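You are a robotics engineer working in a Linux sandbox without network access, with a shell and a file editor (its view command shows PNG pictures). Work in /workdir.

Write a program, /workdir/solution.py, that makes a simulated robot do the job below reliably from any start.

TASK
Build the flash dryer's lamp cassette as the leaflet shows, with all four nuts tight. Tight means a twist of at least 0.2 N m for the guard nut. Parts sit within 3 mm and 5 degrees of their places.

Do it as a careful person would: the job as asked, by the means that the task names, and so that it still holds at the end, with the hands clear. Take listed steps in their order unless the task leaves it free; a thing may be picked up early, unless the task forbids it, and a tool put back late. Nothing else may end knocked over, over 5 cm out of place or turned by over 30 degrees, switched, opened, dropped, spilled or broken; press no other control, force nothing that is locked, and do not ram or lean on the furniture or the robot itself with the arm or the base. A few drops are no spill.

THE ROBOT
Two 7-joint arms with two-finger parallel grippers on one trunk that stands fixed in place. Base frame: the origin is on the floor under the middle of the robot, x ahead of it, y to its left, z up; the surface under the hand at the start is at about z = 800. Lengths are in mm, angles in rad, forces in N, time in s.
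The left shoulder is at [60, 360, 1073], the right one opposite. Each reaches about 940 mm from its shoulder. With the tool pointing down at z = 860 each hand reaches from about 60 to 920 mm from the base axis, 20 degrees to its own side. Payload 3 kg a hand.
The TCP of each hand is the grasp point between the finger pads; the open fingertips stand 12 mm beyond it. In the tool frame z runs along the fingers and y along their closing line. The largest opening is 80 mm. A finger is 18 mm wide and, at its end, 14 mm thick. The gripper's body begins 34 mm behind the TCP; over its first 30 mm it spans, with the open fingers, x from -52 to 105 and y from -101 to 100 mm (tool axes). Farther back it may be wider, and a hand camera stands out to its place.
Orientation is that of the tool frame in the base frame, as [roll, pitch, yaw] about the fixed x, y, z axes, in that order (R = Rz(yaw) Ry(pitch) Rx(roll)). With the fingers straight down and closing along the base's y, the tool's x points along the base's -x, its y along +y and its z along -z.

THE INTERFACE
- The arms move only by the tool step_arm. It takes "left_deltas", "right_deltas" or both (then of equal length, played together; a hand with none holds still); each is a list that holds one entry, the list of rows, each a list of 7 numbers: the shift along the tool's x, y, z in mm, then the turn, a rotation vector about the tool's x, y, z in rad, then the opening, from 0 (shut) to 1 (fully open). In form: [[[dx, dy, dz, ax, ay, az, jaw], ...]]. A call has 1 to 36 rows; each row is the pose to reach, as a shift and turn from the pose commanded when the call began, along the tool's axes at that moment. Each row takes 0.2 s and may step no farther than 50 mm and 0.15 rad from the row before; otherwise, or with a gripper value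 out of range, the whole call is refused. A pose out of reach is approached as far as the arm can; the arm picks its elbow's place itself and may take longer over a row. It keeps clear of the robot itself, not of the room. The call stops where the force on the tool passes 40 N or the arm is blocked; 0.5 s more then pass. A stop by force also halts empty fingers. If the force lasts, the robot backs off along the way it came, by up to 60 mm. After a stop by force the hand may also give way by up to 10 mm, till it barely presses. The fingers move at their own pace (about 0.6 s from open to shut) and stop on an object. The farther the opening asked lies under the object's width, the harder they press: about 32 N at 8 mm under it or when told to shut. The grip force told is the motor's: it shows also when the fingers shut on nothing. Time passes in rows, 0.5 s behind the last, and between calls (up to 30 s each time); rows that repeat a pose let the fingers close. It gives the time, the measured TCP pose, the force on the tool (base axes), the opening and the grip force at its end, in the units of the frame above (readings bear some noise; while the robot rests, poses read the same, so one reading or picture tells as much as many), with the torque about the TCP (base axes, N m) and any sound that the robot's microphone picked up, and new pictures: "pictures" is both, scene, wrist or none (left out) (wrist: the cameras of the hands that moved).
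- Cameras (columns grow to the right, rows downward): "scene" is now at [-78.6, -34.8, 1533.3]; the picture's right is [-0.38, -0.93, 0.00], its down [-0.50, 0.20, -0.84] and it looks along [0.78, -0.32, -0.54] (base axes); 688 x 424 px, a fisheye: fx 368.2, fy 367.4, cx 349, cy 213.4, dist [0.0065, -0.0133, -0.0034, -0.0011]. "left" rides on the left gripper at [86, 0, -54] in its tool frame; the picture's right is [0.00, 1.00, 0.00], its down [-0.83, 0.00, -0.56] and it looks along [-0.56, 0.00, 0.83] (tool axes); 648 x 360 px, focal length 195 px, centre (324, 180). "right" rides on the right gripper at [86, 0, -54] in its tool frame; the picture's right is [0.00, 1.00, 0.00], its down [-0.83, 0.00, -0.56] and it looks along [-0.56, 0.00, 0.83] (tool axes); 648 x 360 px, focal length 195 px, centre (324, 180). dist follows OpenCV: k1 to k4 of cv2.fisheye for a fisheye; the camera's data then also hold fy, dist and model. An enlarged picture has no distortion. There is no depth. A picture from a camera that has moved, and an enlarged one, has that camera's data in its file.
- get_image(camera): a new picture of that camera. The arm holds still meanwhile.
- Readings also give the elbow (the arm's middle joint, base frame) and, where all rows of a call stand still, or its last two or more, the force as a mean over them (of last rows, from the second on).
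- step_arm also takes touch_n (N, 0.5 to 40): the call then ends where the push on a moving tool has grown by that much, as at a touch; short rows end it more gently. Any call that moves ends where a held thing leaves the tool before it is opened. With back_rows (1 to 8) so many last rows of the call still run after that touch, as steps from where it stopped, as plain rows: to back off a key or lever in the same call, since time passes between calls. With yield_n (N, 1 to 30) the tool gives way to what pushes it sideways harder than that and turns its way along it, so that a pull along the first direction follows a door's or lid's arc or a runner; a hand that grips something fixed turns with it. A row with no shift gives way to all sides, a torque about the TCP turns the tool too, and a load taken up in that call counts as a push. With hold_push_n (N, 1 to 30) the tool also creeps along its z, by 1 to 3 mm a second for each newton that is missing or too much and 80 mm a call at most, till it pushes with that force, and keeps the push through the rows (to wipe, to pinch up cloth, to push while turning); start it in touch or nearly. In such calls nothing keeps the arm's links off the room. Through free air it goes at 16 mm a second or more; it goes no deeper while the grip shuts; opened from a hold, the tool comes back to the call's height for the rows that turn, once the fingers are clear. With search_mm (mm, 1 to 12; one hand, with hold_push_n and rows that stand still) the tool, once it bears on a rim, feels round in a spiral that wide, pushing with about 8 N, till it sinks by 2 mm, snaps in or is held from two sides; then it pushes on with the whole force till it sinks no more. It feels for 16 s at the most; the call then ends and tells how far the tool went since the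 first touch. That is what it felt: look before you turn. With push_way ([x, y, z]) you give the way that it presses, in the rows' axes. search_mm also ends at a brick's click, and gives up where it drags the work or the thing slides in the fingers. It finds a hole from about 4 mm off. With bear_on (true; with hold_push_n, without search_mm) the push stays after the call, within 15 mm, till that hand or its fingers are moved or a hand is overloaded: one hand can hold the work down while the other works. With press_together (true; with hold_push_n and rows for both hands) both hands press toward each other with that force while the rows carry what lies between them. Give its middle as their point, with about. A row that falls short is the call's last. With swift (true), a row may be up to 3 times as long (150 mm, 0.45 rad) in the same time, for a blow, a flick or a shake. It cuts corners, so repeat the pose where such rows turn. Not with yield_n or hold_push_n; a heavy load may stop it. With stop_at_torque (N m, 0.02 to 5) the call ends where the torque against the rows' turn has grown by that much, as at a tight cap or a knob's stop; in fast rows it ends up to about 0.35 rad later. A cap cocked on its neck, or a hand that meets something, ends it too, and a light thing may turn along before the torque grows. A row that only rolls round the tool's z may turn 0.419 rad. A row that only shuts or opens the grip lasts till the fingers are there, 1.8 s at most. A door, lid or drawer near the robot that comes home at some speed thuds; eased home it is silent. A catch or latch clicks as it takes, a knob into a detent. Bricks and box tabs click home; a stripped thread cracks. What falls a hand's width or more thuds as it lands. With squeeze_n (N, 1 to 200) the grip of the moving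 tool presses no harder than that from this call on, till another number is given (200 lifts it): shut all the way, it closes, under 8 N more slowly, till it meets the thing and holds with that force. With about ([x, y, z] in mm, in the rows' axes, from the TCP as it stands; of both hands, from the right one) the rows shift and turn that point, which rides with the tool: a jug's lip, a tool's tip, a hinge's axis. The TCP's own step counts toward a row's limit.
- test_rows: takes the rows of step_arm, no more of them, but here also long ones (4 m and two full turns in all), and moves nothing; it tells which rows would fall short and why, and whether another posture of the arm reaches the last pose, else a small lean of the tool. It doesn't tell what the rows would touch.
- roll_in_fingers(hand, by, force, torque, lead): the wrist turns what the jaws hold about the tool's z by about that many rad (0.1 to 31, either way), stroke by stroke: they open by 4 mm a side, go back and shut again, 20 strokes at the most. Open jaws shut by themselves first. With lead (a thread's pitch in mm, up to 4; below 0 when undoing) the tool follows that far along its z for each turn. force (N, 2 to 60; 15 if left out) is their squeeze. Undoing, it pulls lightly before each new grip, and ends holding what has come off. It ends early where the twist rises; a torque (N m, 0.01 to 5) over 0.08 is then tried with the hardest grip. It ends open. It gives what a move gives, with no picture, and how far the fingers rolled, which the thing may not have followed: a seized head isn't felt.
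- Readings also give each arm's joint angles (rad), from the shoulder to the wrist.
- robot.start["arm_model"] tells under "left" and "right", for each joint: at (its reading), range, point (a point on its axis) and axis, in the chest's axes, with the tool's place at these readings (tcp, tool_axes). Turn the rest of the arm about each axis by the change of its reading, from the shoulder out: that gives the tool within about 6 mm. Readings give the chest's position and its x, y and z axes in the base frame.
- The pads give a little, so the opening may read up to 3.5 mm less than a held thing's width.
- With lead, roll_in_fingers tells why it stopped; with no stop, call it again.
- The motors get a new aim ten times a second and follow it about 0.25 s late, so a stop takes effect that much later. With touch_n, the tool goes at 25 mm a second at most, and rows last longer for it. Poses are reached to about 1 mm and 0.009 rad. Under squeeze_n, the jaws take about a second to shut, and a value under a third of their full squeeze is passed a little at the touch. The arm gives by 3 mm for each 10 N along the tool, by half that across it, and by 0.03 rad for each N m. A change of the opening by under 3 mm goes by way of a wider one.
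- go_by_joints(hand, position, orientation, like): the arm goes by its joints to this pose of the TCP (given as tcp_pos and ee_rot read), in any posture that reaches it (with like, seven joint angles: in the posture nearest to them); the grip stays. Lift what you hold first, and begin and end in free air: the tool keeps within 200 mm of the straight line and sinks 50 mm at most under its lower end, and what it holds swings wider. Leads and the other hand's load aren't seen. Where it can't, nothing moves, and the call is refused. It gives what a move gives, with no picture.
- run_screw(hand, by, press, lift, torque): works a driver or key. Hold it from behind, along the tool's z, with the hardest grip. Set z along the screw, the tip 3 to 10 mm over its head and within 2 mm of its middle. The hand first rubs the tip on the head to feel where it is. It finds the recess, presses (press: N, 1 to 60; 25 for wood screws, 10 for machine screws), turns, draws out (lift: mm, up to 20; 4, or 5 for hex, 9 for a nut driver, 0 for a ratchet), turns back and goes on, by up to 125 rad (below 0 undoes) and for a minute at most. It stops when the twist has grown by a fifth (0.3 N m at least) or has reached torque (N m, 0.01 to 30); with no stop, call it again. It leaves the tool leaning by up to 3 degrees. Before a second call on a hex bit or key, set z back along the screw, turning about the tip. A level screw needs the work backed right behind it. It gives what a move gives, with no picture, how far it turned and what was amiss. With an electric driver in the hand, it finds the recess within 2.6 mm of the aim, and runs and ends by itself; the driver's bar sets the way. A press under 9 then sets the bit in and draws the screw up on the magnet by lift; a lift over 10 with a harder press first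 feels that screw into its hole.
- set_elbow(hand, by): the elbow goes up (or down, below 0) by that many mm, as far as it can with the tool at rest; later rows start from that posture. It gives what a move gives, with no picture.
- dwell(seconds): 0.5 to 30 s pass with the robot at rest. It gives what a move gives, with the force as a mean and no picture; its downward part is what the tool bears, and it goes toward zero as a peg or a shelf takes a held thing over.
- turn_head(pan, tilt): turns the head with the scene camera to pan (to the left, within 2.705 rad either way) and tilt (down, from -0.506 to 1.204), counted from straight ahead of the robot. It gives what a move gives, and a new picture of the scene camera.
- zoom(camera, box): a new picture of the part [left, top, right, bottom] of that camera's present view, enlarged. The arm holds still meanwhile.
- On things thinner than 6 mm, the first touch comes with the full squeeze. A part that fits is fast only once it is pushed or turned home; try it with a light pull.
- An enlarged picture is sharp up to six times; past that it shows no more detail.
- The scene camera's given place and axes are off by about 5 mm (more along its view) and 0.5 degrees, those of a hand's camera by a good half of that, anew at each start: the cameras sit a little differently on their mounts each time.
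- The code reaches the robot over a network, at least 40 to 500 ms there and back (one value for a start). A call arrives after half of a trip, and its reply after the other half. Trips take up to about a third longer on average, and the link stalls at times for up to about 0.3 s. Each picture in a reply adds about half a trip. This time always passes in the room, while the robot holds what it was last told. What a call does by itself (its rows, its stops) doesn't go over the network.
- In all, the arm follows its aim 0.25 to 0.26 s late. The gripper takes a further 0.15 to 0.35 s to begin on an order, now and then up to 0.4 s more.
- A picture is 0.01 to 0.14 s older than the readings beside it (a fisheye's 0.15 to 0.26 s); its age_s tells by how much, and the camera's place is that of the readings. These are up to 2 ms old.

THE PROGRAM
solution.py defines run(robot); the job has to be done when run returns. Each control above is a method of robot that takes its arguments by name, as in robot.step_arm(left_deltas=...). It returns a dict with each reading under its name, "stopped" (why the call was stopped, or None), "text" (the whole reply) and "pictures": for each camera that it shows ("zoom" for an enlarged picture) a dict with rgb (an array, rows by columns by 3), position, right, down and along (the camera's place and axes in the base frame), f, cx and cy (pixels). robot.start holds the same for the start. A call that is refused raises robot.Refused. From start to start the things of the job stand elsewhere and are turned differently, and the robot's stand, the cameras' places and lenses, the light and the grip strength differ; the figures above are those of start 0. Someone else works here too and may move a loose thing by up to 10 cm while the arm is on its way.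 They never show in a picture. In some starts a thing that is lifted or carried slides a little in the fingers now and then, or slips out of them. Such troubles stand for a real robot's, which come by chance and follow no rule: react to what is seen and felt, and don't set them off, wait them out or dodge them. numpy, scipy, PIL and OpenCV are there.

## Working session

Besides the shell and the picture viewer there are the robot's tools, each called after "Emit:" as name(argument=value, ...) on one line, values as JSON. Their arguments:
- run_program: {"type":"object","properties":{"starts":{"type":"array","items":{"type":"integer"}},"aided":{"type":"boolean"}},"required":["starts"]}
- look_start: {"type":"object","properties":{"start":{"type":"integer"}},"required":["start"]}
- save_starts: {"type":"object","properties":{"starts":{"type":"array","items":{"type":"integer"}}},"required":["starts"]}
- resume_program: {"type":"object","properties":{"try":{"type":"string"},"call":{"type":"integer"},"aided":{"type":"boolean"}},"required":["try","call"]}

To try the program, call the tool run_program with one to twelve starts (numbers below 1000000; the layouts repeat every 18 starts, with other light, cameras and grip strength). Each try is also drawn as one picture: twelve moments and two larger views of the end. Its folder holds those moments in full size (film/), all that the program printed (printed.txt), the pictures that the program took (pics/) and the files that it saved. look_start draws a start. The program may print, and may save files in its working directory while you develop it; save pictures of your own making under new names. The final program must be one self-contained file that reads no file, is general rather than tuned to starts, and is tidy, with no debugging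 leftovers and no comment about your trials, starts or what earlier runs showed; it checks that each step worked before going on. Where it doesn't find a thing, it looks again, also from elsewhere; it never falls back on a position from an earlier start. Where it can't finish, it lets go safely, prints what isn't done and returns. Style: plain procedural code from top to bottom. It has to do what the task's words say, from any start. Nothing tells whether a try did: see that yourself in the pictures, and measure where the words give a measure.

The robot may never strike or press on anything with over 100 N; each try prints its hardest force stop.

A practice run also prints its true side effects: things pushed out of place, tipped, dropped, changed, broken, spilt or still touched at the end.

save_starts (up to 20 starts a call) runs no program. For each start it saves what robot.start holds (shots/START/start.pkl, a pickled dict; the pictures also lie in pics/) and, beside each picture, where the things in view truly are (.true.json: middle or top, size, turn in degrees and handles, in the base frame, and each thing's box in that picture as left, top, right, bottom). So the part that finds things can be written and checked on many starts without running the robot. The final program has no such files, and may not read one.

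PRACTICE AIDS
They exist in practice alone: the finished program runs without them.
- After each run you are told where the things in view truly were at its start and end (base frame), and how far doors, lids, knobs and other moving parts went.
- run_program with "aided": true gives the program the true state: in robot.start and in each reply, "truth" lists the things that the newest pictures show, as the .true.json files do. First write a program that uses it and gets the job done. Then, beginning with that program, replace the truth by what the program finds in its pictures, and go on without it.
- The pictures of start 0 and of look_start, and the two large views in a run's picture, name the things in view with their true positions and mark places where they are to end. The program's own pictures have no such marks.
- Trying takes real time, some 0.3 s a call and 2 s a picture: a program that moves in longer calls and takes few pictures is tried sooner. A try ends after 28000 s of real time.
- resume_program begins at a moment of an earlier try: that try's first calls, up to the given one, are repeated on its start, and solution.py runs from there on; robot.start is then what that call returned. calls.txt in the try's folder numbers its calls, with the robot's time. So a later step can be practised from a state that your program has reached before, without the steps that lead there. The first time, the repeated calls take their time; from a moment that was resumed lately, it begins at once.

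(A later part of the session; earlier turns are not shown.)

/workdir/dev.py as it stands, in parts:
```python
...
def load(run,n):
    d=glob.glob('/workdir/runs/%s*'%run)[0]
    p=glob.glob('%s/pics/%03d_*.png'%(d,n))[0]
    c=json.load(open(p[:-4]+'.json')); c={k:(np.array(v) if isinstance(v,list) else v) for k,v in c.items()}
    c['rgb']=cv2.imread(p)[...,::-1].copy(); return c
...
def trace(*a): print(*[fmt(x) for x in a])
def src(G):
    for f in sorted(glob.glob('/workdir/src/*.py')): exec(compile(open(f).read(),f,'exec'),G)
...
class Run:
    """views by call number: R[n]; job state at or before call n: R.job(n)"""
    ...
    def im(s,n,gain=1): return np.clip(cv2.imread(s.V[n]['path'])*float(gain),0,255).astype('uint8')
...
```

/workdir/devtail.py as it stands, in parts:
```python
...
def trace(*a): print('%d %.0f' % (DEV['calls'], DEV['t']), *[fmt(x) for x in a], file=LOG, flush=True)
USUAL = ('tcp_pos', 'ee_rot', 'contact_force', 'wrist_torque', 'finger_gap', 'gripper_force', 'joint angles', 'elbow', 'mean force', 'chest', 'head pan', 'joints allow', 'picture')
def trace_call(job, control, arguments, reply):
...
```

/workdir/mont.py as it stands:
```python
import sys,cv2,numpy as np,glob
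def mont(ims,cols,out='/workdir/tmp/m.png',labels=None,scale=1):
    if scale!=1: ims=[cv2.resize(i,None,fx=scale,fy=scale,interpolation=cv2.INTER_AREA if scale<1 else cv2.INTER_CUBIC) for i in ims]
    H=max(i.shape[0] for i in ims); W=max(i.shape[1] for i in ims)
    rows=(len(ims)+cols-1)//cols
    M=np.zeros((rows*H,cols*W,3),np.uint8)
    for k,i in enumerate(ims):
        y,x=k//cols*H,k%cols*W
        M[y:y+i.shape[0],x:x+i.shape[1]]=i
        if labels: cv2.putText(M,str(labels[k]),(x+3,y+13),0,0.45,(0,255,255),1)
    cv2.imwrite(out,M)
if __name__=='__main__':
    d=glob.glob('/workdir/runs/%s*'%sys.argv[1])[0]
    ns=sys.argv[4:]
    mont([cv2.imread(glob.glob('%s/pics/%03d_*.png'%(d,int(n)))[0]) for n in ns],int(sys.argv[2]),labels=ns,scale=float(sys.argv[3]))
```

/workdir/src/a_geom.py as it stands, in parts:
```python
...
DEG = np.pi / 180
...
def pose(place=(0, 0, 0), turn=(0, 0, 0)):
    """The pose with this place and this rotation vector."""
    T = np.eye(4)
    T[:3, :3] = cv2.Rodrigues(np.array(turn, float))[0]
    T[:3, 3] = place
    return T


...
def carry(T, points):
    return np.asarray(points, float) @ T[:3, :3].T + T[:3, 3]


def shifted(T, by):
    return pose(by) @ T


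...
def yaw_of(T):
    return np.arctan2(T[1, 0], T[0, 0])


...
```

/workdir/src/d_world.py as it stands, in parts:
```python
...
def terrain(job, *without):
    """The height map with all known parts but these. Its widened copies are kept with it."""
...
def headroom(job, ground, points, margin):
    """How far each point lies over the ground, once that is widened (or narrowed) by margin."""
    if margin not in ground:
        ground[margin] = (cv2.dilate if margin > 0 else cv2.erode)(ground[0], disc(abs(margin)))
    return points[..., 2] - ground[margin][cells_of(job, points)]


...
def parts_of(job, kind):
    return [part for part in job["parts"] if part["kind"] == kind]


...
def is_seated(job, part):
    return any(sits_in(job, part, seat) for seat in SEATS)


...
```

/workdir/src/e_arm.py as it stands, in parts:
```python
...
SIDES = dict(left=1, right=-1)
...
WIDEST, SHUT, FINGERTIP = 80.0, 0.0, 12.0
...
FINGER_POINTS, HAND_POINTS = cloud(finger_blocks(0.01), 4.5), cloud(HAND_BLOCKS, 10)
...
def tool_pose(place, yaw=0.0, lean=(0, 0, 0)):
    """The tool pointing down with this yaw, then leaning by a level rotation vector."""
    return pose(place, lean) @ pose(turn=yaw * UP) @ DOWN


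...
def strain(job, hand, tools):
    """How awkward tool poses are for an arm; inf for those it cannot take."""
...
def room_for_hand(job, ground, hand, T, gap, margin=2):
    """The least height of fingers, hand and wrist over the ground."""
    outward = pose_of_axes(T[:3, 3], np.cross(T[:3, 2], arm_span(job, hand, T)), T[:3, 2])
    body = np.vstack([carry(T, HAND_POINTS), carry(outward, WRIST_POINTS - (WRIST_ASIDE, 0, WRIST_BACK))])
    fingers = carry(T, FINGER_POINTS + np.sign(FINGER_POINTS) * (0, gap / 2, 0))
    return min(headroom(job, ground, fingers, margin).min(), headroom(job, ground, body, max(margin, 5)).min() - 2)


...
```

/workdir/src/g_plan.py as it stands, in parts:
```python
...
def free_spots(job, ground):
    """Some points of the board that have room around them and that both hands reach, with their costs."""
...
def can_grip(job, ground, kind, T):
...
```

```bash
cd /workdir && ls runs/020_start23; sed -n 148,152p runs/020_start23/calls.txt | cut -c1-300; grep -nE "^1(3[0-9]|4[0-9]) " runs/020_start23/log.txt | tail -28 | cut -c1-220; python3 - <<'EOF'
import pickle
s=pickle.load(open('/workdir/shots/0/start.pkl','rb'))
for h in ('left','right'):
    print(h, s['arm_model'][h])
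EOF
grep -h "out of reach" runs/0{16,17,20}_*/log.txt | cut -c1-200 | head -30
```

```text
calls.txt
film
film.png
log.txt
pics
printed.txt
solution.py
states.pkl
views.pkl
148 297.2 s step_arm
149 298.4 s step_arm
150 300.2 s step_arm
151 301.6 s step_arm
152 303.0 s step_arm
163:132 267   grip <0.0 0.0 6.8 y90.0 t140.0> -> <0.1 0.0 6.8 y90.1 t139.9> (0.73 0.68 0.59)
164:132 267    there? saddle <736.2 -217.2 865.4 y-89.9 t0.2> 0.85 156 0.29
165:132 267   bench (-0.40 -0.32 -0.00) 0.67 (0.72 429)
166:135 270   grip <0.1 0.0 6.8 y90.1 t139.9> -> <-0.1 -0.1 6.9 y90.0 t139.8> (0.80 0.75 0.51)
167:135 270    there? saddle <730.4 -217.7 842.9 y-89.9 t0.2> 0.91 146 0.27
168:135 270   bench (0.01 0.14 0.00) 0.65 (0.85 395)
169:137 273     ! step_arm touch 3 
170:137 273   short (0.55 0.27 0.04) (-0.60 -0.90 1.10)
171:137 273   short (0.55 0.27 0.04) (-0.60 -0.90 1.10)
172:140 276   refit saddle <731.9 -217.9 831.9 y-90.0 t0.0> -> <731.6 -217.6 832.5 y-90.1 t0.2> 32.80
173:140 276    there? saddle <731.6 -217.6 832.5 y-90.1 t0.2> 0.95 89 0.20
174:140 276 STATE 14 open; real 254 cpu 33 mem 376
175:140 276 PLAN right saddle <499.1 1.2 819.0 y147.5 t39.4> <495.4 -2.5 827.6 y-46.1 t148.7> 34.00 False 8.37
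176:140 276   travel right <727.0 -218.0 866.7 y0.1 t140.1> -> <495.4 -2.5 927.6 y-46.1 t148.7> at (904 904 928 928) (727 727 495 495)
177:142 286   refit saddle <499.1 1.2 819.0 y147.5 t39.4> -> <498.6 0.2 820.1 y132.0 t33.2> 6.97
178:142 286   rests <497.1 6.8 811.9 y123.2 t0.0> False False -14.75
179:142 286    there? saddle <498.6 0.2 820.1 y132.0 t33.2> 0.68 109 0.51
180:142 286   travel right <495.9 -3.0 926.0 y-46.2 t148.8> -> <494.8 -3.4 876.1 y-46.1 t148.7> at (926 926 877 877) (496 496 495 495)
181:144 289   refit saddle <498.6 0.2 820.1 y132.0 t33.2> -> <498.5 -0.3 820.7 y136.9 t33.3> 12.95
182:144 289   rests <494.7 7.5 811.9 y137.7 t0.0> False False -46.96
183:144 289    there? saddle <498.5 -0.3 820.7 y136.9 t33.3> 0.64 116 0.35
184:144 289  replan (<497.0 -2.8 827.0 y-49.5 t155.2> <-0.0 0.0 7.0 y180.0 t165.0> 38.00 False 6.67)
185:144 289   travel right <494.0 -3.4 876.5 y-46.2 t148.8> -> <491.4 -7.0 870.6 y-49.5 t155.2> at (877 877 877 877) (494 494 491 491)
186:147 296   at part (-0.03 -0.65 0.16) (-0.80 -0.20 1.10)
187:149 298   holding 24.00 24.80 (0.40 -0.60 -0.50)
188:149 298  put False <609.8 45.1 824.7 y90.0 t5.0> 5.87
189:149 298   travel right <497.0 -2.8 836.9 y-49.8 t155.1> -> <609.8 45.8 869.9 y-90.0 t170.0> at (873 873 873 873) (497 497 610 610)
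left {'at': [-0.01815, -0.05986, -0.00297, 2.09701, -0.00017, 1.10462, -0.02077], 'range': [[-2.86234, 2.86234], [-1.72788, 1.72788], [-2.86234, 2.86234], [0.10472, 3.03687], [-2.86234, 2.86234], [-0.57596, 3.12414], [-3.64774, 2.07694]], 'point': [[60.0, 360.0, 0.0], [60.0, 360.0, 0.0], [41.1, 359.7, 315.4], [123.4, 361.4, 320.4], [503.4, 369.3, 221.4], [503.4, 369.3, 221.4], [591.4, 371.2, 114.4]], 'axis': [[0.0, 0.0, -1.0], [-0.0181, 0.9998, 0.0], [0.0599, 0.0011, -0.9982], [-0.021, 0.9998, -0.0002], [-0.8931, -0.0187, 0.4495], [-0.0209, 0.9998, 0.0], [0.0001, 0.0, 1.0]], 'slides': [False, False, False, False, False, False, False], 'tcp': [591.4, 371.2, 14.4], 'tool_axes': [[-1.0, 0.0, 0.0001], [0.0, 1.0, 0.0], [-0.0001, 0.0, -1.0]]}
right {'at': [0.33632, -0.17139, 0.09372, 2.09474, 0.0171, 1.21754, 0.42289], 'range': [[-2.86234, 2.86234], [-1.72788, 1.72788], [-2.86234, 2.86234], [0.10472, 3.03687], [-2.86234, 2.86234], [-0.57596, 3.12414], [-3.64774, 2.07694]], 'point': [[60.0, -360.0, 0.0], [60.0, -360.0, 0.0], [9.1, -377.8, 311.4], [83.0, -343.8, 325.4], [437.0, -182.9, 269.9], [437.0, -182.9, 269.9], [517.2, -146.8, 162.9]], 'axis': [[0.0, 0.0, 1.0], [-0.33, 0.944, 0.0], [-0.161, -0.0563, 0.9854], [-0.4157, 0.9094, -0.016], [0.8556, 0.3851, -0.3459], [-0.4104, 0.9119, 0.0], [0.0001, 0.0001, -1.0]], 'slides': [False, False, False, False, False, False, False], 'tcp': [517.2, -146.8, 62.9], 'tool_axes': [[-1.0, 0.0, -0.0001], [0.0, 1.0, 0.0001], [0.0001, 0.0001, -1.0]]}
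241 449     ! step_arm left hand out of reach, approached as far as the arm can: row 1 (row 1: joint 1, 7 at its end (1 is at the shoulder); short by 4.0 mm and 0.017 rad)
245 453     ! step_arm left hand out of reach, approached as far as the arm can: row 1 (row 1: joint 1, 7 at its end (1 is at the shoulder); short by 5.0 mm and 0.017 rad)
246 455     ! step_arm left hand out of reach, approached as far as the arm can: row 5 (row 5: joint 1, 7 at its end (1 is at the shoulder); short by 6.0 mm and 0.0 rad)
527 1009     ! step_arm right hand out of reach, approached as far as the arm can: row 3 (row 3: joint 6 at its end (1 is at the shoulder); short by 25.0 mm and 0.0 rad)
529 1012     ! step_arm right hand out of reach, approached as far as the arm can: row 1 (row 1: joint 6 at its end (1 is at the shoulder); short by 4.0 mm and 0.0 rad)
530 1013     ! step_arm right hand out of reach, approached as far as the arm can: row 1 (row 1: joint 6 at its end (1 is at the shoulder); short by 3.0 mm and 0.0 rad)
150 300     ! step_arm right hand out of reach, approached as far as the arm can: row 5 (row 5: joint 3, 6 at its end (1 is at the shoulder); short by 7.0 mm and 0.035 rad)
151 302     ! step_arm right hand out of reach, approached as far as the arm can: row 3 (row 3: joint 3, 6 at its end (1 is at the shoulder); short by 12.0 mm and 0.07 rad)
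152 303     ! step_arm right hand out of reach, approached as far as the arm can: row 3 (row 3: joint 3, 6 at its end (1 is at the shoulder); short by 11.0 mm and 0.07 rad)
153 304     ! step_arm right hand out of reach, approached as far as the arm can: row 3 (row 3: joint 3, 6 at its end (1 is at the shoulder); short by 12.0 mm and 0.07 rad)
154 306     ! step_arm right hand out of reach, approached as far as the arm can: row 3 (row 3: joint 3, 6 at its end (1 is at the shoulder); short by 11.0 mm and 0.07 rad)
155 307     ! step_arm right hand out of reach, approached as far as the arm can: row 3 (row 3: joint 3, 6 at its end (1 is at the shoulder); short by 12.0 mm and 0.07 rad)
156 309     ! step_arm right hand out of reach, approached as far as the arm can: row 3 (row 3: joint 3, 6 at its end (1 is at the shoulder); short by 11.0 mm and 0.07 rad)
159 315     ! step_arm right hand out of reach, approached as far as the arm can: row 7 (row 7: joint 3, 6 at its end (1 is at the shoulder); short by 33.0 mm and 0.105 rad)
```

View /workdir/runs/020_start23/film.png

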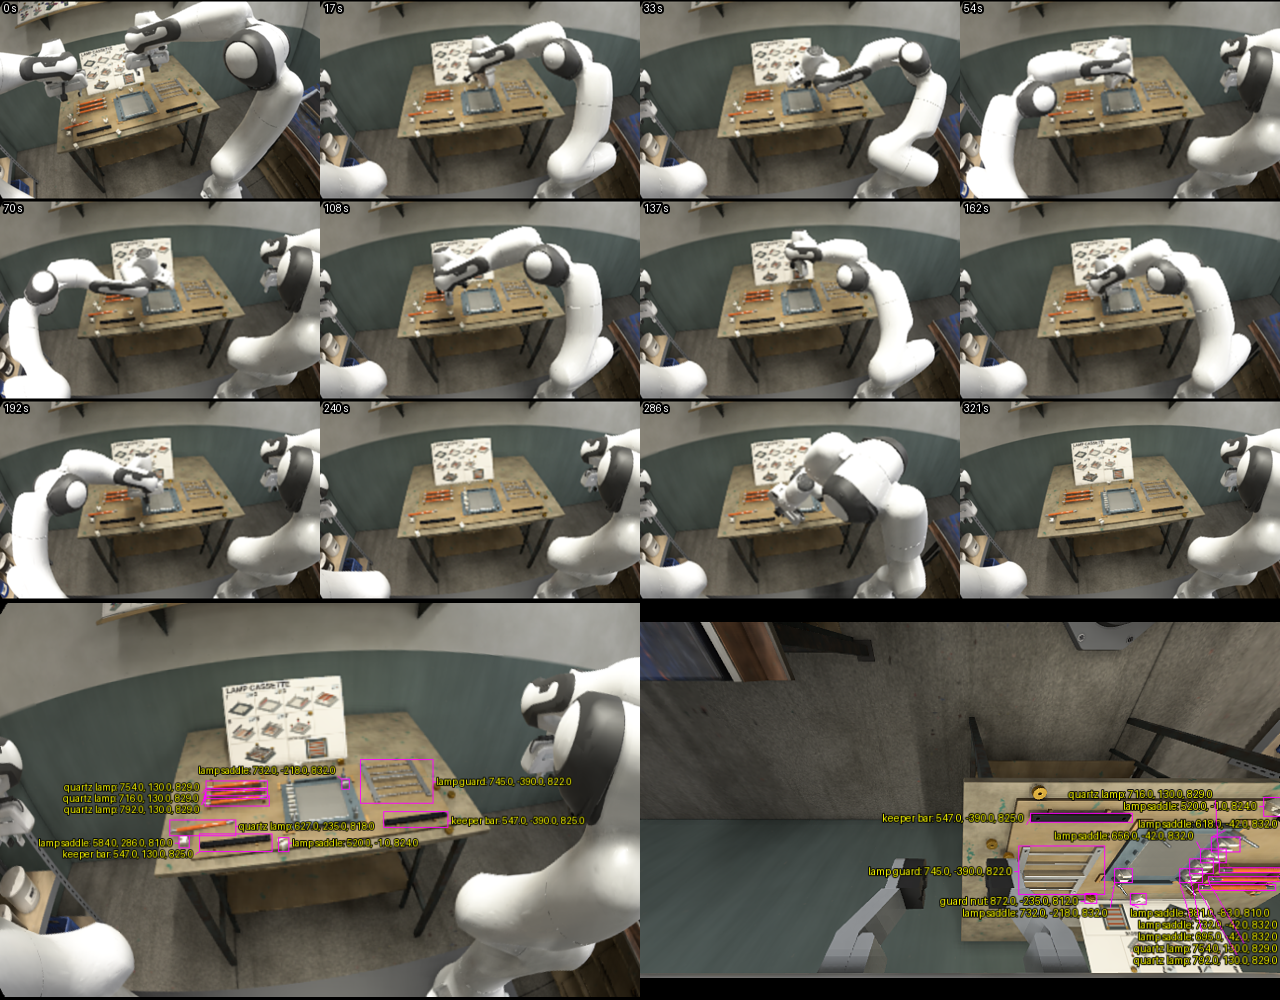

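```bash
cd /workdir && awk '$1>=224 && $1<=276' runs/020_start20/log.txt | grep -v "there?" | cut -c1-200 | tail -40; echo; grep -E "PLAN|replan" runs/017_start2/log.txt | grep -A1 "<87[5-7]" | cut -c1-200
```

```text
233 452   refit lamp <766.4 179.4 828.2 y90.0 t0.0> -> <765.6 179.5 827.1 y90.0 t0.8> 47.00
233 452   rests <765.6 179.6 828.2 y90.0 t0.0> True False 45.34
233 452   travel left <767.0 178.6 935.1 y90.0 t179.8> -> <765.6 179.6 870.2 y90.0 t180.0> at (935 935 870 870) (767 767 766 766)
235 455   refit lamp <765.6 179.6 828.2 y90.0 t0.0> -> <765.6 179.7 827.1 y90.1 t0.8> 89.57
235 455   rests <765.6 180.0 828.2 y90.0 t0.0> True False 82.04
235 455  replan (<765.6 180.0 835.2 y90.0 t180.0> <-0.0 0.0 7.0 y180.0 t180.0> 27.00 False 7.50)
237 459   at part (-0.14 -0.36 0.50) (0.00 0.00 0.30)
239 462   holding 12.20 20.60 (0.60 0.80 -0.90)
239 462  put False <654.5 144.9 817.7 y-75.0 t0.0> 6.94
239 462   travel left <765.5 180.0 845.7 y90.0 t179.7> -> <654.6 144.5 869.5 y105.0 t180.0> at (869 869 869 869) (766 766 655 655)
242 465   grip <0.4 0.0 7.7 y180.0 t180.0> -> <0.9 -0.3 5.8 y-179.9 t179.9> (0.84 0.79 0.69)
242 465   bench (-0.11 0.26 -0.00) 2.04 (0.70 65)
243 468     ! step_arm touch 11
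243 468   aside (2.20 -1.68 1.70)
246 471   refit lamp <654.3 145.1 817.7 y-75.0 t0.0> -> <657.1 142.6 816.3 y-74.9 t0.9> 31.00
246 471   rests <657.0 143.0 817.7 y-74.9 t0.0> True False 29.00
246 471 STATE 12 open; real 417 cpu 43 mem 383
246 471 PLAN left saddle <876.0 8.6 823.5 y128.9 t0.0> <872.9 10.2 837.6 y152.9 t150.0> 46.38 False 20.23
246 471   travel left <656.8 143.0 853.7 y105.1 t179.7> -> <872.9 10.2 937.6 y152.9 t150.0> at (906 906 938 938) (657 657 873 873)
248 477   refit saddle <876.0 8.6 823.5 y128.9 t0.0> -> <876.6 8.5 823.5 y129.4 t0.9> 54.39
248 477   rests <876.5 8.5 823.5 y129.2 t0.0> True False 55.33
248 477   travel left <874.0 9.4 935.5 y153.0 t150.3> -> <873.3 10.1 872.6 y152.9 t150.0> at (936 936 873 873) (874 874 873 873)
250 480   refit saddle <876.5 8.5 823.5 y129.2 t0.0> -> <876.2 8.5 823.8 y129.3 t0.3> 106
250 480   rests <876.6 8.3 823.5 y129.2 t0.0> True False 101
250 480  replan (<873.4 9.9 837.6 y153.2 t150.0> <4.0 0.0 14.0 y180.0 t150.0> 46.38 False 20.28)
252 484   at part (-0.01 0.26 0.08) (0.60 0.60 -0.40)
256 489 STATE 12 open; real 428 cpu 44 mem 383
256 489   travel left <873.4 10.4 864.6 y153.4 t150.1> -> <380.0 640.0 1080.0 y180.0 t180.0> at (900 900 1080 1080) (873 873 380 380)
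265 497 STATE 12 open; real 438 cpu 45 mem 383
265 497 PLAN left saddle <876.6 8.3 823.5 y129.2 t0.0> <873.4 9.9 837.6 y153.2 t150.0> 46.38 False 22.77
265 497   travel left <380.2 640.1 1080.0 y-179.9 t179.8> -> <873.4 9.9 937.6 y153.2 t150.0> at (1080 1080 938 938) (380 380 873 873)
267 507   refit saddle <876.6 8.3 823.5 y129.2 t0.0> -> <876.7 8.2 823.4 y130.0 t0.9> 55.23
267 507   rests <876.6 8.1 823.5 y129.6 t0.0> True False 54.69
267 507   travel left <872.8 10.3 941.7 y153.4 t149.9> -> <873.4 9.7 872.6 y153.2 t150.0> at (942 942 873 873) (873 873 873 873)
269 510   refit saddle <876.6 8.1 823.5 y129.6 t0.0> -> <876.5 8.3 823.7 y129.7 t0.7> 114
269 510   rests <876.6 8.2 823.5 y129.6 t0.0> True False 108
269 510  replan (<873.5 9.8 837.6 y153.6 t150.0> <4.0 0.0 14.0 y180.0 t150.0> 46.38 False 22.29)
271 513   at part (0.42 -0.38 0.28) (-0.70 -0.20 -1.00)
275 519 STATE 12 open; real 450 cpu 46 mem 383
275 519   travel left <873.9 11.2 865.9 y153.8 t149.9> -> <380.0 640.0 1080.0 y180.0 t180.0> at (900 900 1080 1080) (874 874 380 380)
```

```bash
cd /workdir && awk '$1>=345' runs/020_start30/log.txt | grep -vE "there\?|refit|rests" | cut -c1-210 | head -70; grep -n "40 N\|force" runs/020_start30/log.txt | cut -c1-250
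```

```text
345 594 STATE 8 open; real 526 cpu 67 mem 371
345 594   travel left <906.1 309.4 875.3 y-3.7 t159.9> -> <905.0 308.5 936.4 y-3.5 t160.0> at (875 875 936 936) (906 906 905 905)
347 596   travel left <904.8 308.0 936.1 y-3.2 t159.8> -> <905.0 308.5 876.4 y-3.5 t160.0> at (936 936 876 876) (905 905 905 905)
349 599 FREE lamp <955.0 305.2 806.4 y120.5 t0.0> (-2.59 -1.52 0.00) (left (<927.9 335.6 823.1 y30.5 t150.0> <923.1 332.8 821.6 y30.5 t150.0>) (-2.59 -1.52 0.00) True 2.05)
349 599   travel left <905.0 308.7 877.0 y-3.4 t160.0> -> <927.9 335.6 870.2 y30.5 t150.0> at (877 877 870 870) (905 905 928 928)
352 610     ! step_arm touch 3 
353 612   nudged (0.12 -0.69 -0.82) (-1.00 -0.40 4.30)
354 613   travel left <922.8 331.7 845.8 y30.3 t149.8> -> <902.5 306.8 936.4 y-3.6 t160.0> at (870 870 936 936) (923 923 903 903)
356 617   travel left <903.5 307.5 937.3 y-3.4 t159.8> -> <902.5 306.8 876.4 y-3.6 t160.0> at (937 937 876 876) (904 904 903 903)
358 619 STATE 8 open; real 541 cpu 69 mem 371
358 619   travel left <902.6 306.9 877.0 y-3.4 t160.0> -> <904.8 304.4 936.4 y-3.8 t160.0> at (877 877 936 936) (903 903 905 905)
360 622   travel left <905.2 304.7 935.7 y-3.9 t160.0> -> <904.8 304.4 876.4 y-3.8 t160.0> at (936 936 876 876) (905 905 905 905)
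362 624 FREE lamp <949.8 301.7 806.4 y120.3 t0.0> (2.59 1.52 -0.00) (left (<920.5 330.8 821.6 y30.3 t150.0> <925.3 333.7 823.1 y30.3 t150.0>) (2.59 1.52 -0.00) True 1.91)
362 624   travel left <903.9 304.3 876.0 y-3.9 t160.0> -> <920.5 330.8 870.2 y30.3 t150.0> at (876 876 870 870) (904 904 921 921)
366 637     ! step_arm stops so far: 1, the hardest at 40 N stopped in row 6 (left hand): the force on the tool passed its limit at 40 N (the readings are from after the stop); the commanded pose is now the mea
366 637   nudged (-1.73 -0.97 -8.12) (0.50 0.40 1.00)
367 639     ! step_arm stops so far: 1, the hardest at 40 N
367 639   travel left <923.1 331.8 843.2 y30.6 t150.2> -> <902.5 306.3 936.4 y-3.6 t160.0> at (870 870 936 936) (923 923 903 903)
368 642     ! step_arm stops so far: 1, the hardest at 40 N
369 642   travel left <902.4 306.0 935.5 y-3.5 t159.8> -> <902.5 306.3 876.4 y-3.6 t160.0> at (936 936 876 876) (902 902 903 903)
370 645     ! step_arm stops so far: 1, the hardest at 40 N
371 645 STATE 8 open; real 556 cpu 71 mem 371
371 645   travel left <902.1 305.2 875.1 y-3.8 t160.1> -> <903.4 310.0 936.4 y-3.4 t160.0> at (875 875 936 936) (902 902 903 903)
372 647     ! step_arm stops so far: 1, the hardest at 40 N
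373 647   travel left <905.4 309.7 937.8 y-3.5 t160.2> -> <903.4 310.0 876.4 y-3.4 t160.0> at (938 938 876 876) (905 905 903 903)
374 650     ! step_arm stops so far: 1, the hardest at 40 N
375 650 FREE lamp <958.2 306.0 806.4 y112.5 t0.0> (-19.40 -8.04 0.00) (left (<937.2 340.6 824.1 y22.5 t150.0> <925.1 335.6 820.6 y22.5 t150.0>) (-6.47 -2.68 0.00) True 0.17)
375 650   travel left <902.7 312.3 876.7 y-3.5 t159.9> -> <937.2 340.6 870.2 y22.5 t150.0> at (877 877 870 870) (903 903 937 937)
376 658     ! step_arm stops so far: 1, the hardest at 40 N
377 660     ! step_arm stops so far: 1, the hardest at 40 N
378 661     ! step_arm stops so far: 1, the hardest at 40 N touch 3 
379 665     ! step_arm stops so far: 1, the hardest at 40 N
379 665   nudged (0.20 -0.31 -0.22) (-0.70 0.20 3.60)
380 666     ! step_arm stops so far: 1, the hardest at 40 N
380 666   travel left <925.7 334.8 847.5 y22.7 t150.2> -> <901.9 306.5 936.4 y-3.6 t160.0> at (870 870 936 936) (926 926 902 902)
381 669     ! step_arm stops so far: 1, the hardest at 40 N
382 669   travel left <902.3 305.9 935.7 y-3.8 t159.7> -> <901.9 306.5 876.4 y-3.6 t160.0> at (936 936 876 876) (902 902 902 902)
383 672     ! step_arm stops so far: 1, the hardest at 40 N
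384 672 STATE 8 open; real 572 cpu 74 mem 371
384 672   travel left <900.7 307.5 875.9 y-3.8 t160.2> -> <902.9 306.2 936.4 y-3.6 t160.0> at (876 876 936 936) (901 901 903 903)
385 674     ! step_arm stops so far: 1, the hardest at 40 N
386 674   travel left <901.3 308.0 936.6 y-3.6 t160.3> -> <902.9 306.2 876.4 y-3.6 t160.0> at (937 937 876 876) (901 901 903 903)
387 677     ! step_arm stops so far: 1, the hardest at 40 N
388 677 FREE lamp <952.8 302.9 806.4 y112.6 t0.0> (-11.08 -4.61 0.00) (left (<932.5 337.8 824.4 y22.6 t153.0> <920.3 332.7 821.2 y22.6 t153.0>) (-6.46 -2.69 0.00) True 0.04)
388 677   travel left <904.6 306.1 875.3 y-3.4 t159.7> -> <932.5 337.8 870.2 y22.6 t153.0> at (875 875 870 870) (905 905 933 933)
389 684     ! step_arm stops so far: 1, the hardest at 40 N
390 686     ! step_arm stops so far: 1, the hardest at 40 N
391 688     ! step_arm stops so far: 1, the hardest at 40 N touch 3 
392 691     ! step_arm stops so far: 1, the hardest at 40 N
392 691   nudged (0.10 0.25 -0.55) (-1.50 -0.80 4.60)
393 693     ! step_arm stops so far: 1, the hardest at 40 N
393 693   travel left <919.4 333.3 845.9 y22.6 t152.8> -> <901.4 303.3 936.4 y-3.9 t160.0> at (870 870 936 936) (919 919 901 901)
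394 696     ! step_arm stops so far: 1, the hardest at 40 N
395 696   travel left <902.2 301.9 936.3 y-4.1 t159.9> -> <901.4 303.3 876.4 y-3.9 t160.0> at (936 936 876 876) (902 902 901 901)
396 698     ! step_arm stops so far: 1, the hardest at 40 N
397 698 STATE 8 open; real 587 cpu 77 mem 371
397 698   travel left <901.0 303.2 876.6 y-3.9 t160.1> -> <902.3 305.1 936.4 y-3.7 t160.0> at (877 877 936 936) (901 901 902 902)
398 700     ! step_arm stops so far: 1, the hardest at 40 N
399 700   travel left <902.8 304.5 936.9 y-3.6 t159.7> -> <902.3 305.1 876.4 y-3.7 t160.0> at (937 937 876 876) (903 903 902 902)
400 703     ! step_arm stops so far: 1, the hardest at 40 N
401 703 FREE lamp <950.9 300.7 806.4 y112.6 t0.0> (-11.08 -4.61 0.00) (left (<931.9 336.1 825.1 y22.6 t153.0> <914.5 328.9 820.6 y22.6 t153.0>) (-9.23 -3.84 0.00) True -1.56)
401 703   travel left <901.0 306.0 874.9 y-3.6 t160.2> -> <931.9 336.1 870.2 y22.6 t153.0> at (875 875 870 870) (901 901 932 932)
402 710     ! step_arm stops so far: 1, the hardest at 40 N
403 713     ! step_arm stops so far: 1, the hardest at 40 N
404 714     ! step_arm stops so far: 1, the hardest at 40 N touch 3 
405 719     ! step_arm stops so far: 1, the hardest at 40 N
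405 719   nudged (0.93 -0.37 -0.57) (3.70 0.30 1.70)
406 720     ! step_arm stops so far: 1, the hardest at 40 N
406 720   travel left <914.6 328.7 846.2 y22.3 t153.0> -> <901.8 299.7 936.4 y-4.1 t160.0> at (870 870 936 936) (915 915 902 902)
407 723     ! step_arm stops so far: 1, the hardest at 40 N
516:366 637     ! step_arm stops so far: 1, the hardest at 40 N stopped in row 6 (left hand): the force on the tool passed its limit at 40 N (the readings are from after the stop); the commanded pose is now the mea
518:367 639     ! step_arm stops so far: 1, the hardest at 40 N
520:368 642     ! step_arm stops so far: 1, the hardest at 40 N
525:370 645     ! step_arm stops so far: 1, the hardest at 40 N
531:372 647     ! step_arm stops so far: 1, the hardest at 40 N
536:374 650     ! step_arm stops so far: 1, the hardest at 40 N
542:376 658     ! step_arm stops so far: 1, the hardest at 40 N
543:377 660     ! step_arm stops so far: 1, the hardest at 40 N
544:378 661     ! step_arm stops so far: 1, the hardest at 40 N touch 3 
545:379 665     ! step_arm stops so far: 1, the hardest at 40 N
547:380 666     ! step_arm stops so far: 1, the hardest at 40 N
549:381 669     ! step_arm stops so far: 1, the hardest at 40 N
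554:383 672     ! step_arm stops so far: 1, the hardest at 40 N
560:385 674     ! step_arm stops so far: 1, the hardest at 40 N
565:387 677     ! step_arm stops so far: 1, the hardest at 40 N
571:389 684     ! step_arm stops so far: 1, the hardest at 40 N
572:390 686     ! step_arm stops so far: 1, the hardest at 40 N
573:391 688     ! step_arm stops so far: 1, the hardest at 40 N touch 3 
574:392 691     ! step_arm stops so far: 1, the hardest at 40 N
576:393 693     ! step_arm stops so far: 1, the hardest at 40 N
578:394 696     ! step_arm stops so far: 1, the hardest at 40 N
583:396 698     ! step_arm stops so far: 1, the hardest at 40 N
589:398 700     ! step_arm stops so far: 1, the hardest at 40 N
594:400 703     ! step_arm stops so far: 1, the hardest at 40 N
600:402 710     ! step_arm stops so far: 1, the hardest at 40 N
601:403 713     ! step_arm stops so far: 1, the hardest at 40 N
602:404 714     ! step_arm stops so far: 1, the hardest at 40 N touch 3 
603:405 719     ! step_arm stops so far: 1, the hardest at 40 N
605:406 720     ! step_arm stops so far: 1, the hardest at 40 N
607:407 723     ! step_arm stops so far: 1, the hardest at 40 N
612:409 726     ! step_arm stops so far: 1, the hardest at 40 N
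618:411 728     ! step_arm stops so far: 1, the hardest at 40 N
623:413 731     ! step_arm stops so far: 1, the hardest at 40 N
628:415 733     ! step_arm stops so far: 1, the hardest at 40 N
630:416 741     ! step_arm stops so far: 1, the hardest at 40 N
631:417 742     ! go_by_joints stops so far: 1, the hardest at 40 N
```

```bash
cd /workdir && sed -i "s/'joints allow', 'picture')/'joints allow', 'picture', 'stops so far')/" devtail.py; awk '$1>=300 && $1<=345' runs/020_start30/log.txt | grep -E "PLAN|replan|FREE|refit lamp <9|rests <9|nudged|at part|hold" | cut -c1-210; grep leaflet runs/020_start30/log.txt; grep -E "PLAN|replan" runs/017_start2/log.txt | grep -A1 "saddle <8" | cut -c1-200; python3 - <<'EOF'
from dev import *
src(globals());G=globals()
R=Run(G,'020_start30');R2=Run(G,'020_start20')
ns=[n for n in R.V if R.V[n]['camera']=='scene'];print(ns[-14:]);print([n for n in R2.V if 222<n<232])
mont([R.im(347),R.im(349),R.im(ns[-5]),R2.im(248),R2.im(250),R2.im(231)],3,scale=.66)
EOF
```

```text
300 516 PLAN left lamp <765.2 230.4 828.8 y90.3 t0.0> <765.2 230.4 832.8 y90.3 t180.0> 27.00 True 0.00
304 523  replan (<765.8 230.2 832.8 y90.3 t180.0> <-0.0 0.0 4.0 y180.0 t180.0> 27.00 True 0.00)
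306 526   at part (1.19 0.16 -0.44) (-0.10 -0.30 0.00)
308 529   holding 11.80 22.00 (-0.20 -0.60 -0.70)
321 546   refit lamp <951.5 309.5 806.3 y120.2 t0.0> -> <958.0 310.9 805.9 y121.4 t0.4> 0.93
321 546   rests <958.2 310.6 806.4 y121.4 t0.0> True False 2.90
323 548   refit lamp <958.2 310.6 806.4 y121.4 t0.0> -> <958.3 310.7 806.3 y121.4 t0.1> -0.13
323 548   rests <958.3 310.7 806.4 y121.4 t0.0> True False 2.45
323 548 FREE lamp <958.3 310.7 806.4 y121.4 t0.0> (-2.56 -1.56 0.00) (left (<930.7 340.7 823.1 y31.4 t150.0> <925.9 337.8 821.6 y31.4 t150.0>) (-2.56 -1.56 0.00) True 2.27)
327 561   nudged (-0.28 -1.07 -0.82) (-1.20 -0.50 2.50)
330 566   refit lamp <955.7 309.1 806.4 y121.4 t0.0> -> <953.1 305.5 806.6 y120.1 t0.1> 59.30
330 566   rests <953.0 305.5 806.4 y120.1 t0.0> True False 57.68
332 568   refit lamp <953.0 305.5 806.4 y120.1 t0.0> -> <952.8 305.3 806.9 y120.1 t0.4> 120
332 568   rests <952.7 305.4 806.4 y120.1 t0.0> True False 116
334 571   refit lamp <952.7 305.4 806.4 y120.1 t0.0> -> <953.2 305.4 806.6 y120.0 t0.3> 62.33
334 571   rests <953.1 305.5 806.4 y120.0 t0.0> True False 59.07
336 573   refit lamp <953.1 305.5 806.4 y120.0 t0.0> -> <953.0 305.4 807.0 y120.0 t0.5> 125
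336 573   rests <952.9 305.5 806.4 y120.1 t0.0> True False 111
336 573 FREE lamp <952.9 305.5 806.4 y120.1 t0.0> (2.60 1.50 -0.00) (left (<923.7 334.8 821.6 y30.1 t150.0> <928.6 337.6 823.1 y30.1 t150.0>) (2.60 1.50 -0.00) True 2.07)
340 586   nudged (-0.06 -0.19 -0.52) (-2.00 0.00 2.60)
343 591   refit lamp <955.5 307.0 806.4 y120.1 t0.0> -> <955.1 305.5 806.8 y120.4 t0.2> 59.50
343 591   rests <955.0 305.5 806.4 y120.4 t0.0> True False 58.26
345 594   refit lamp <955.0 305.5 806.4 y120.4 t0.0> -> <955.1 305.3 807.0 y120.4 t0.3> 117
345 594   rests <955.0 305.5 806.4 y120.4 t0.0> True False 110
8 11 leaflet (1.00 224) <238.5 -24.3 -16.8 y5.2 t28.6>
32 84 leaflet (1.00 229) <236.9 -24.8 -16.9 y5.2 t29.4>
183 368 PLAN left saddle <854.8 49.9 823.7 y4.8 t1.4> <854.7 49.6 834.5 y118.3 t159.3> 42.38 True 7.21
189 386  replan (<854.9 50.1 834.1 y119.4 t155.0> <4.0 0.0 10.0 y90.0 t155.0> 38.38 True 7.31)
--
239 486 PLAN right saddle <859.5 -29.2 823.6 y128.0 t0.7> <857.9 -31.0 837.9 y-129.9 t154.3> 30.19 False 14.80
243 503  replan (<858.4 -30.9 837.8 y-129.9 t155.0> <4.0 0.0 14.0 y90.0 t155.0> 30.19 False 14.39)
[33, 34, 35, 36, 37, 38, 39, 256, 257, 258, 259, 260, 261, 262]
[224, 229, 231]
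```

View /workdir/tmp/m.png

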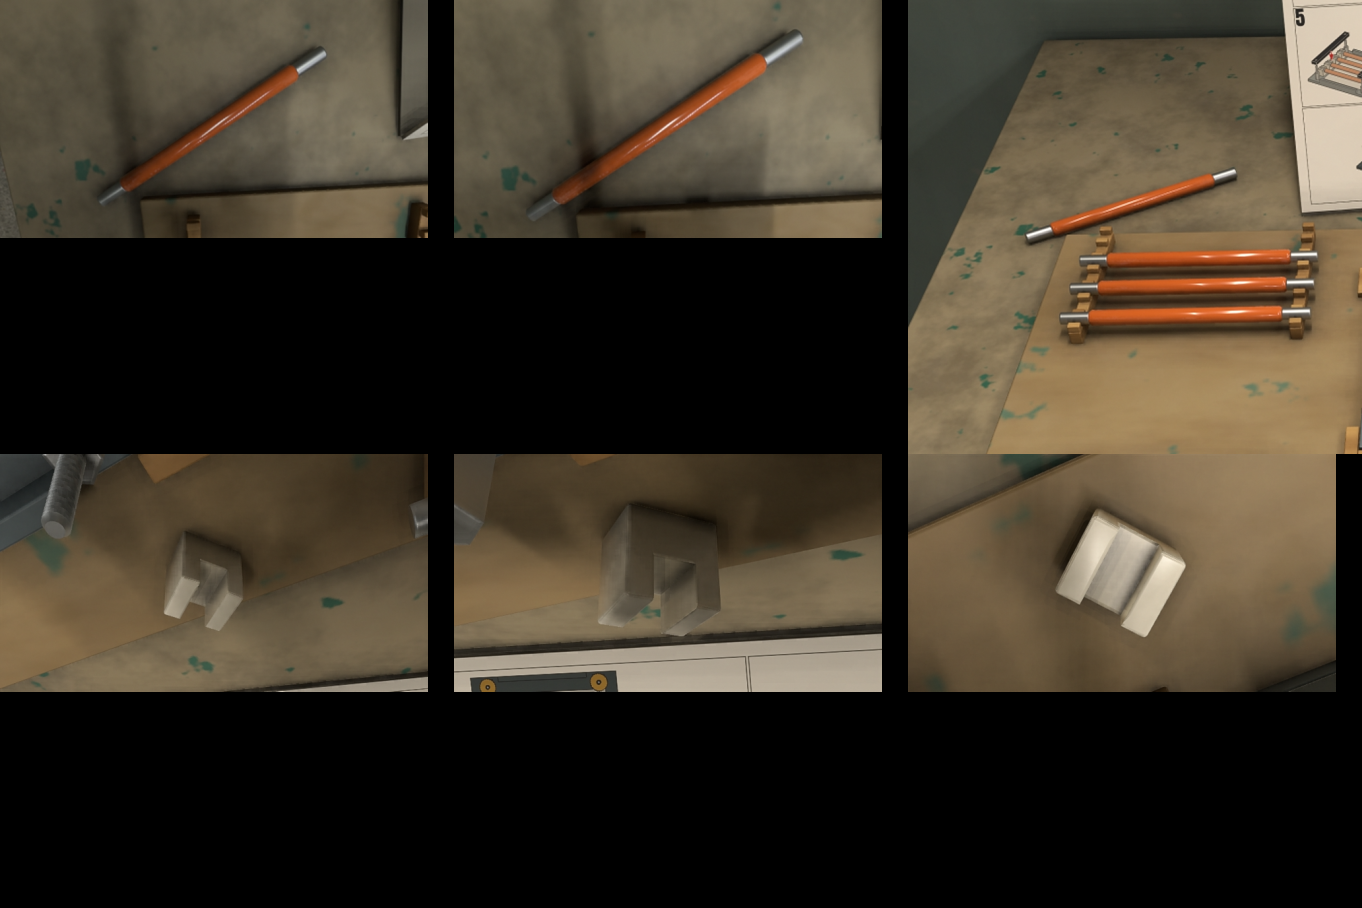

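View /workdir/runs/020_start30/film.png

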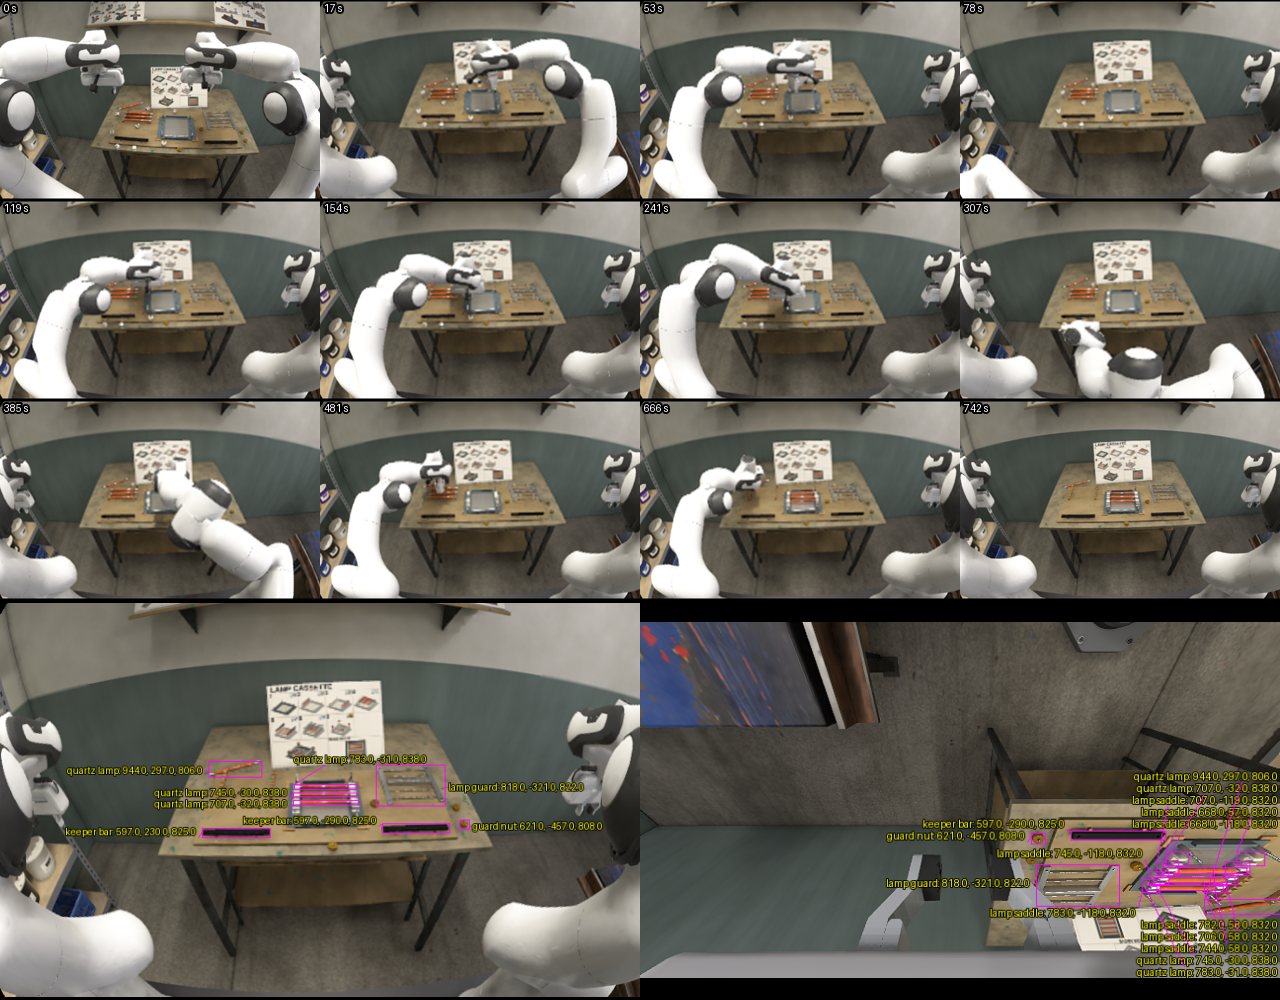

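```bash
cd /workdir && grep -A12 "replan.*<-8[0-9]\|replan.*<8[0-9]\.[0-9] " runs/017_start16/log.txt | grep -E "replan|grip|holding|at part|put " | cut -c1-200; cat > t27.py <<'EOF'
from dev import *
import time
src(globals());G=globals()
job=Run(G,'020_start30').job(345)
p=max(parts_of(job,'lamp'),key=lambda p:p['pose'][0,3]);trace(p['pose'])
g=terrain(job,p);trace(can_grip(job,g,'lamp',p['pose']),free_spots(job,g))
trace([(q['kind'],q['pose']) for q in job['parts'] if not is_seated(job,q)])
im=np.clip((g[0]-795)*3.4,0,255).astype('uint8')[::-1,::-1]
job=Run(G,'020_start20').job(246)
p=max(parts_of(job,'saddle'),key=lambda p:p['pose'][0,3]);trace(p['pose'])
g=terrain(job,p);trace(can_grip(job,g,'saddle',p['pose']),free_spots(job,g))
im2=np.clip((terrain(job)[0]-795)*3.4,0,255).astype('uint8')[::-1,::-1]
cv2.imwrite('tmp/m.png',np.vstack([im[150:760,100:1140],im2[150:760,100:1140]]))
job=Run(G,'020_start22').job(370)
p=max(parts_of(job,'lamp'),key=lambda p:p['pose'][0,3]);trace(p['pose'],job['leaflet'])
g=terrain(job,p);axis=p['pose'][:3,0];way=-axis
for hand,yaw,lean in itertools.product(SIDES,(-90,90),range(-45,-15,3)):
    T = tool_pose(p['pose'][:3,3], yaw_of(p["pose"]) + yaw * DEG, lean * DEG * axis)
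    T = shifted(T @ pose((0, 0, -FINGERTIP - 1)), - 114.5 * way)
    if strain(job,hand,T)<np.inf: trace(hand,yaw,lean,T,strain(job,hand,T),room_for_hand(job,g,hand,T,0),headroom(job,g,carry(T,FINGER_POINTS),2).min())
EOF
OPENBLAS_NUM_THREADS=1 python3 t27.py
```

```text
344 684  replan (<907.0 324.5 817.1 y106.6 t164.0> <-87.6 0.0 27.0 y180.0 t170.0> 16.00 False 25.89)
346 690   at part (-0.76 -0.54 0.93) (0.00 -0.40 0.30)
348 692   holding 8.40 25.00 (0.40 0.50 0.00)
348 692  put False <605.3 194.2 818.0 y-90.0 t0.0> 6.94
351 696   grip <-87.2 0.0 28.3 y180.0 t170.0> -> <-87.9 -0.5 28.2 y-179.7 t170.3> <-94.2 -0.0 32.2 y180.0 t171.3> 7.50 10.00
<955.0 305.5 806.4 y120.4 t0.0>
True (((655.42 144.60 812.15) 1.80) ((655.42 194.60 812.15) 3.50) ((705.42 134.60 812.15) 3.67) ((655.42 -200.40 812.15) 4.07) ((590.42 -0.40 812.15) 4.47) ((590.42 -50.40 812.15) 4.50))
((guard <818.3 -319.4 822.1 y2.0 t0.0>) (bar <599.0 -289.7 825.1 y90.2 t0.0>) (bar <596.6 229.4 825.1 y90.1 t0.0>) (lamp <955.0 305.5 806.4 y120.4 t0.0>) (nut <552.0 -46.5 808.6 y-0.3 t3.1>) (nut <712.9 -183.2 820.6 y-0.1 t3.0>) (nut <700.0 -455.5 808.5 y0.2 t2.6>) (nut <623.3 -456.0 808.5 y0.1 t2.7>))
<876.0 8.6 823.5 y128.9 t0.0>
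True (((719.37 135.14 811.50) 4.05) ((639.37 75.14 811.50) 4.20) ((719.37 70.14 811.50) 4.32) ((589.37 -9.86 811.50) 4.48) ((589.37 -59.86 811.50) 4.51) ((704.37 185.14 811.50) 5.05))
<866.5 -98.0 806.0 y90.4 t0.0> <948.6 -268.7 802.7 y6.9 t29.9>Traceback (most recent call last):
  File "/workdir/t27.py", line 20, in <module>
    if strain(job,hand,T)<np.inf: trace(hand,yaw,lean,T,strain(job,hand,T),room_for_hand(job,g,hand,T,0),headroom(job,g,carry(T,FINGER_POINTS),2).min())
                                  ~~~~~^^^^^^^^^^^^^^^^^^^^^^^^^^^^^^^^^^^^^^^^^^^^^^^^^^^^^^^^^^^^^^^^^^^^^^^^^^^^^^^^^^^^^^^^^^^^^^^^^^^^^^^^^^^^^^^^^
  File "/workdir/dev.py", line 35, in trace
    def trace(*a): print(*[fmt(x) for x in a])
                           ~~~^^^
  File "/workdir/dev.py", line 33, in fmt
    if isinstance(a,(tuple,list,np.ndarray)): return '('+' '.join(fmt(x) for x in a)+')'
                                                                                  ^
TypeError: iteration over a 0-d array
```

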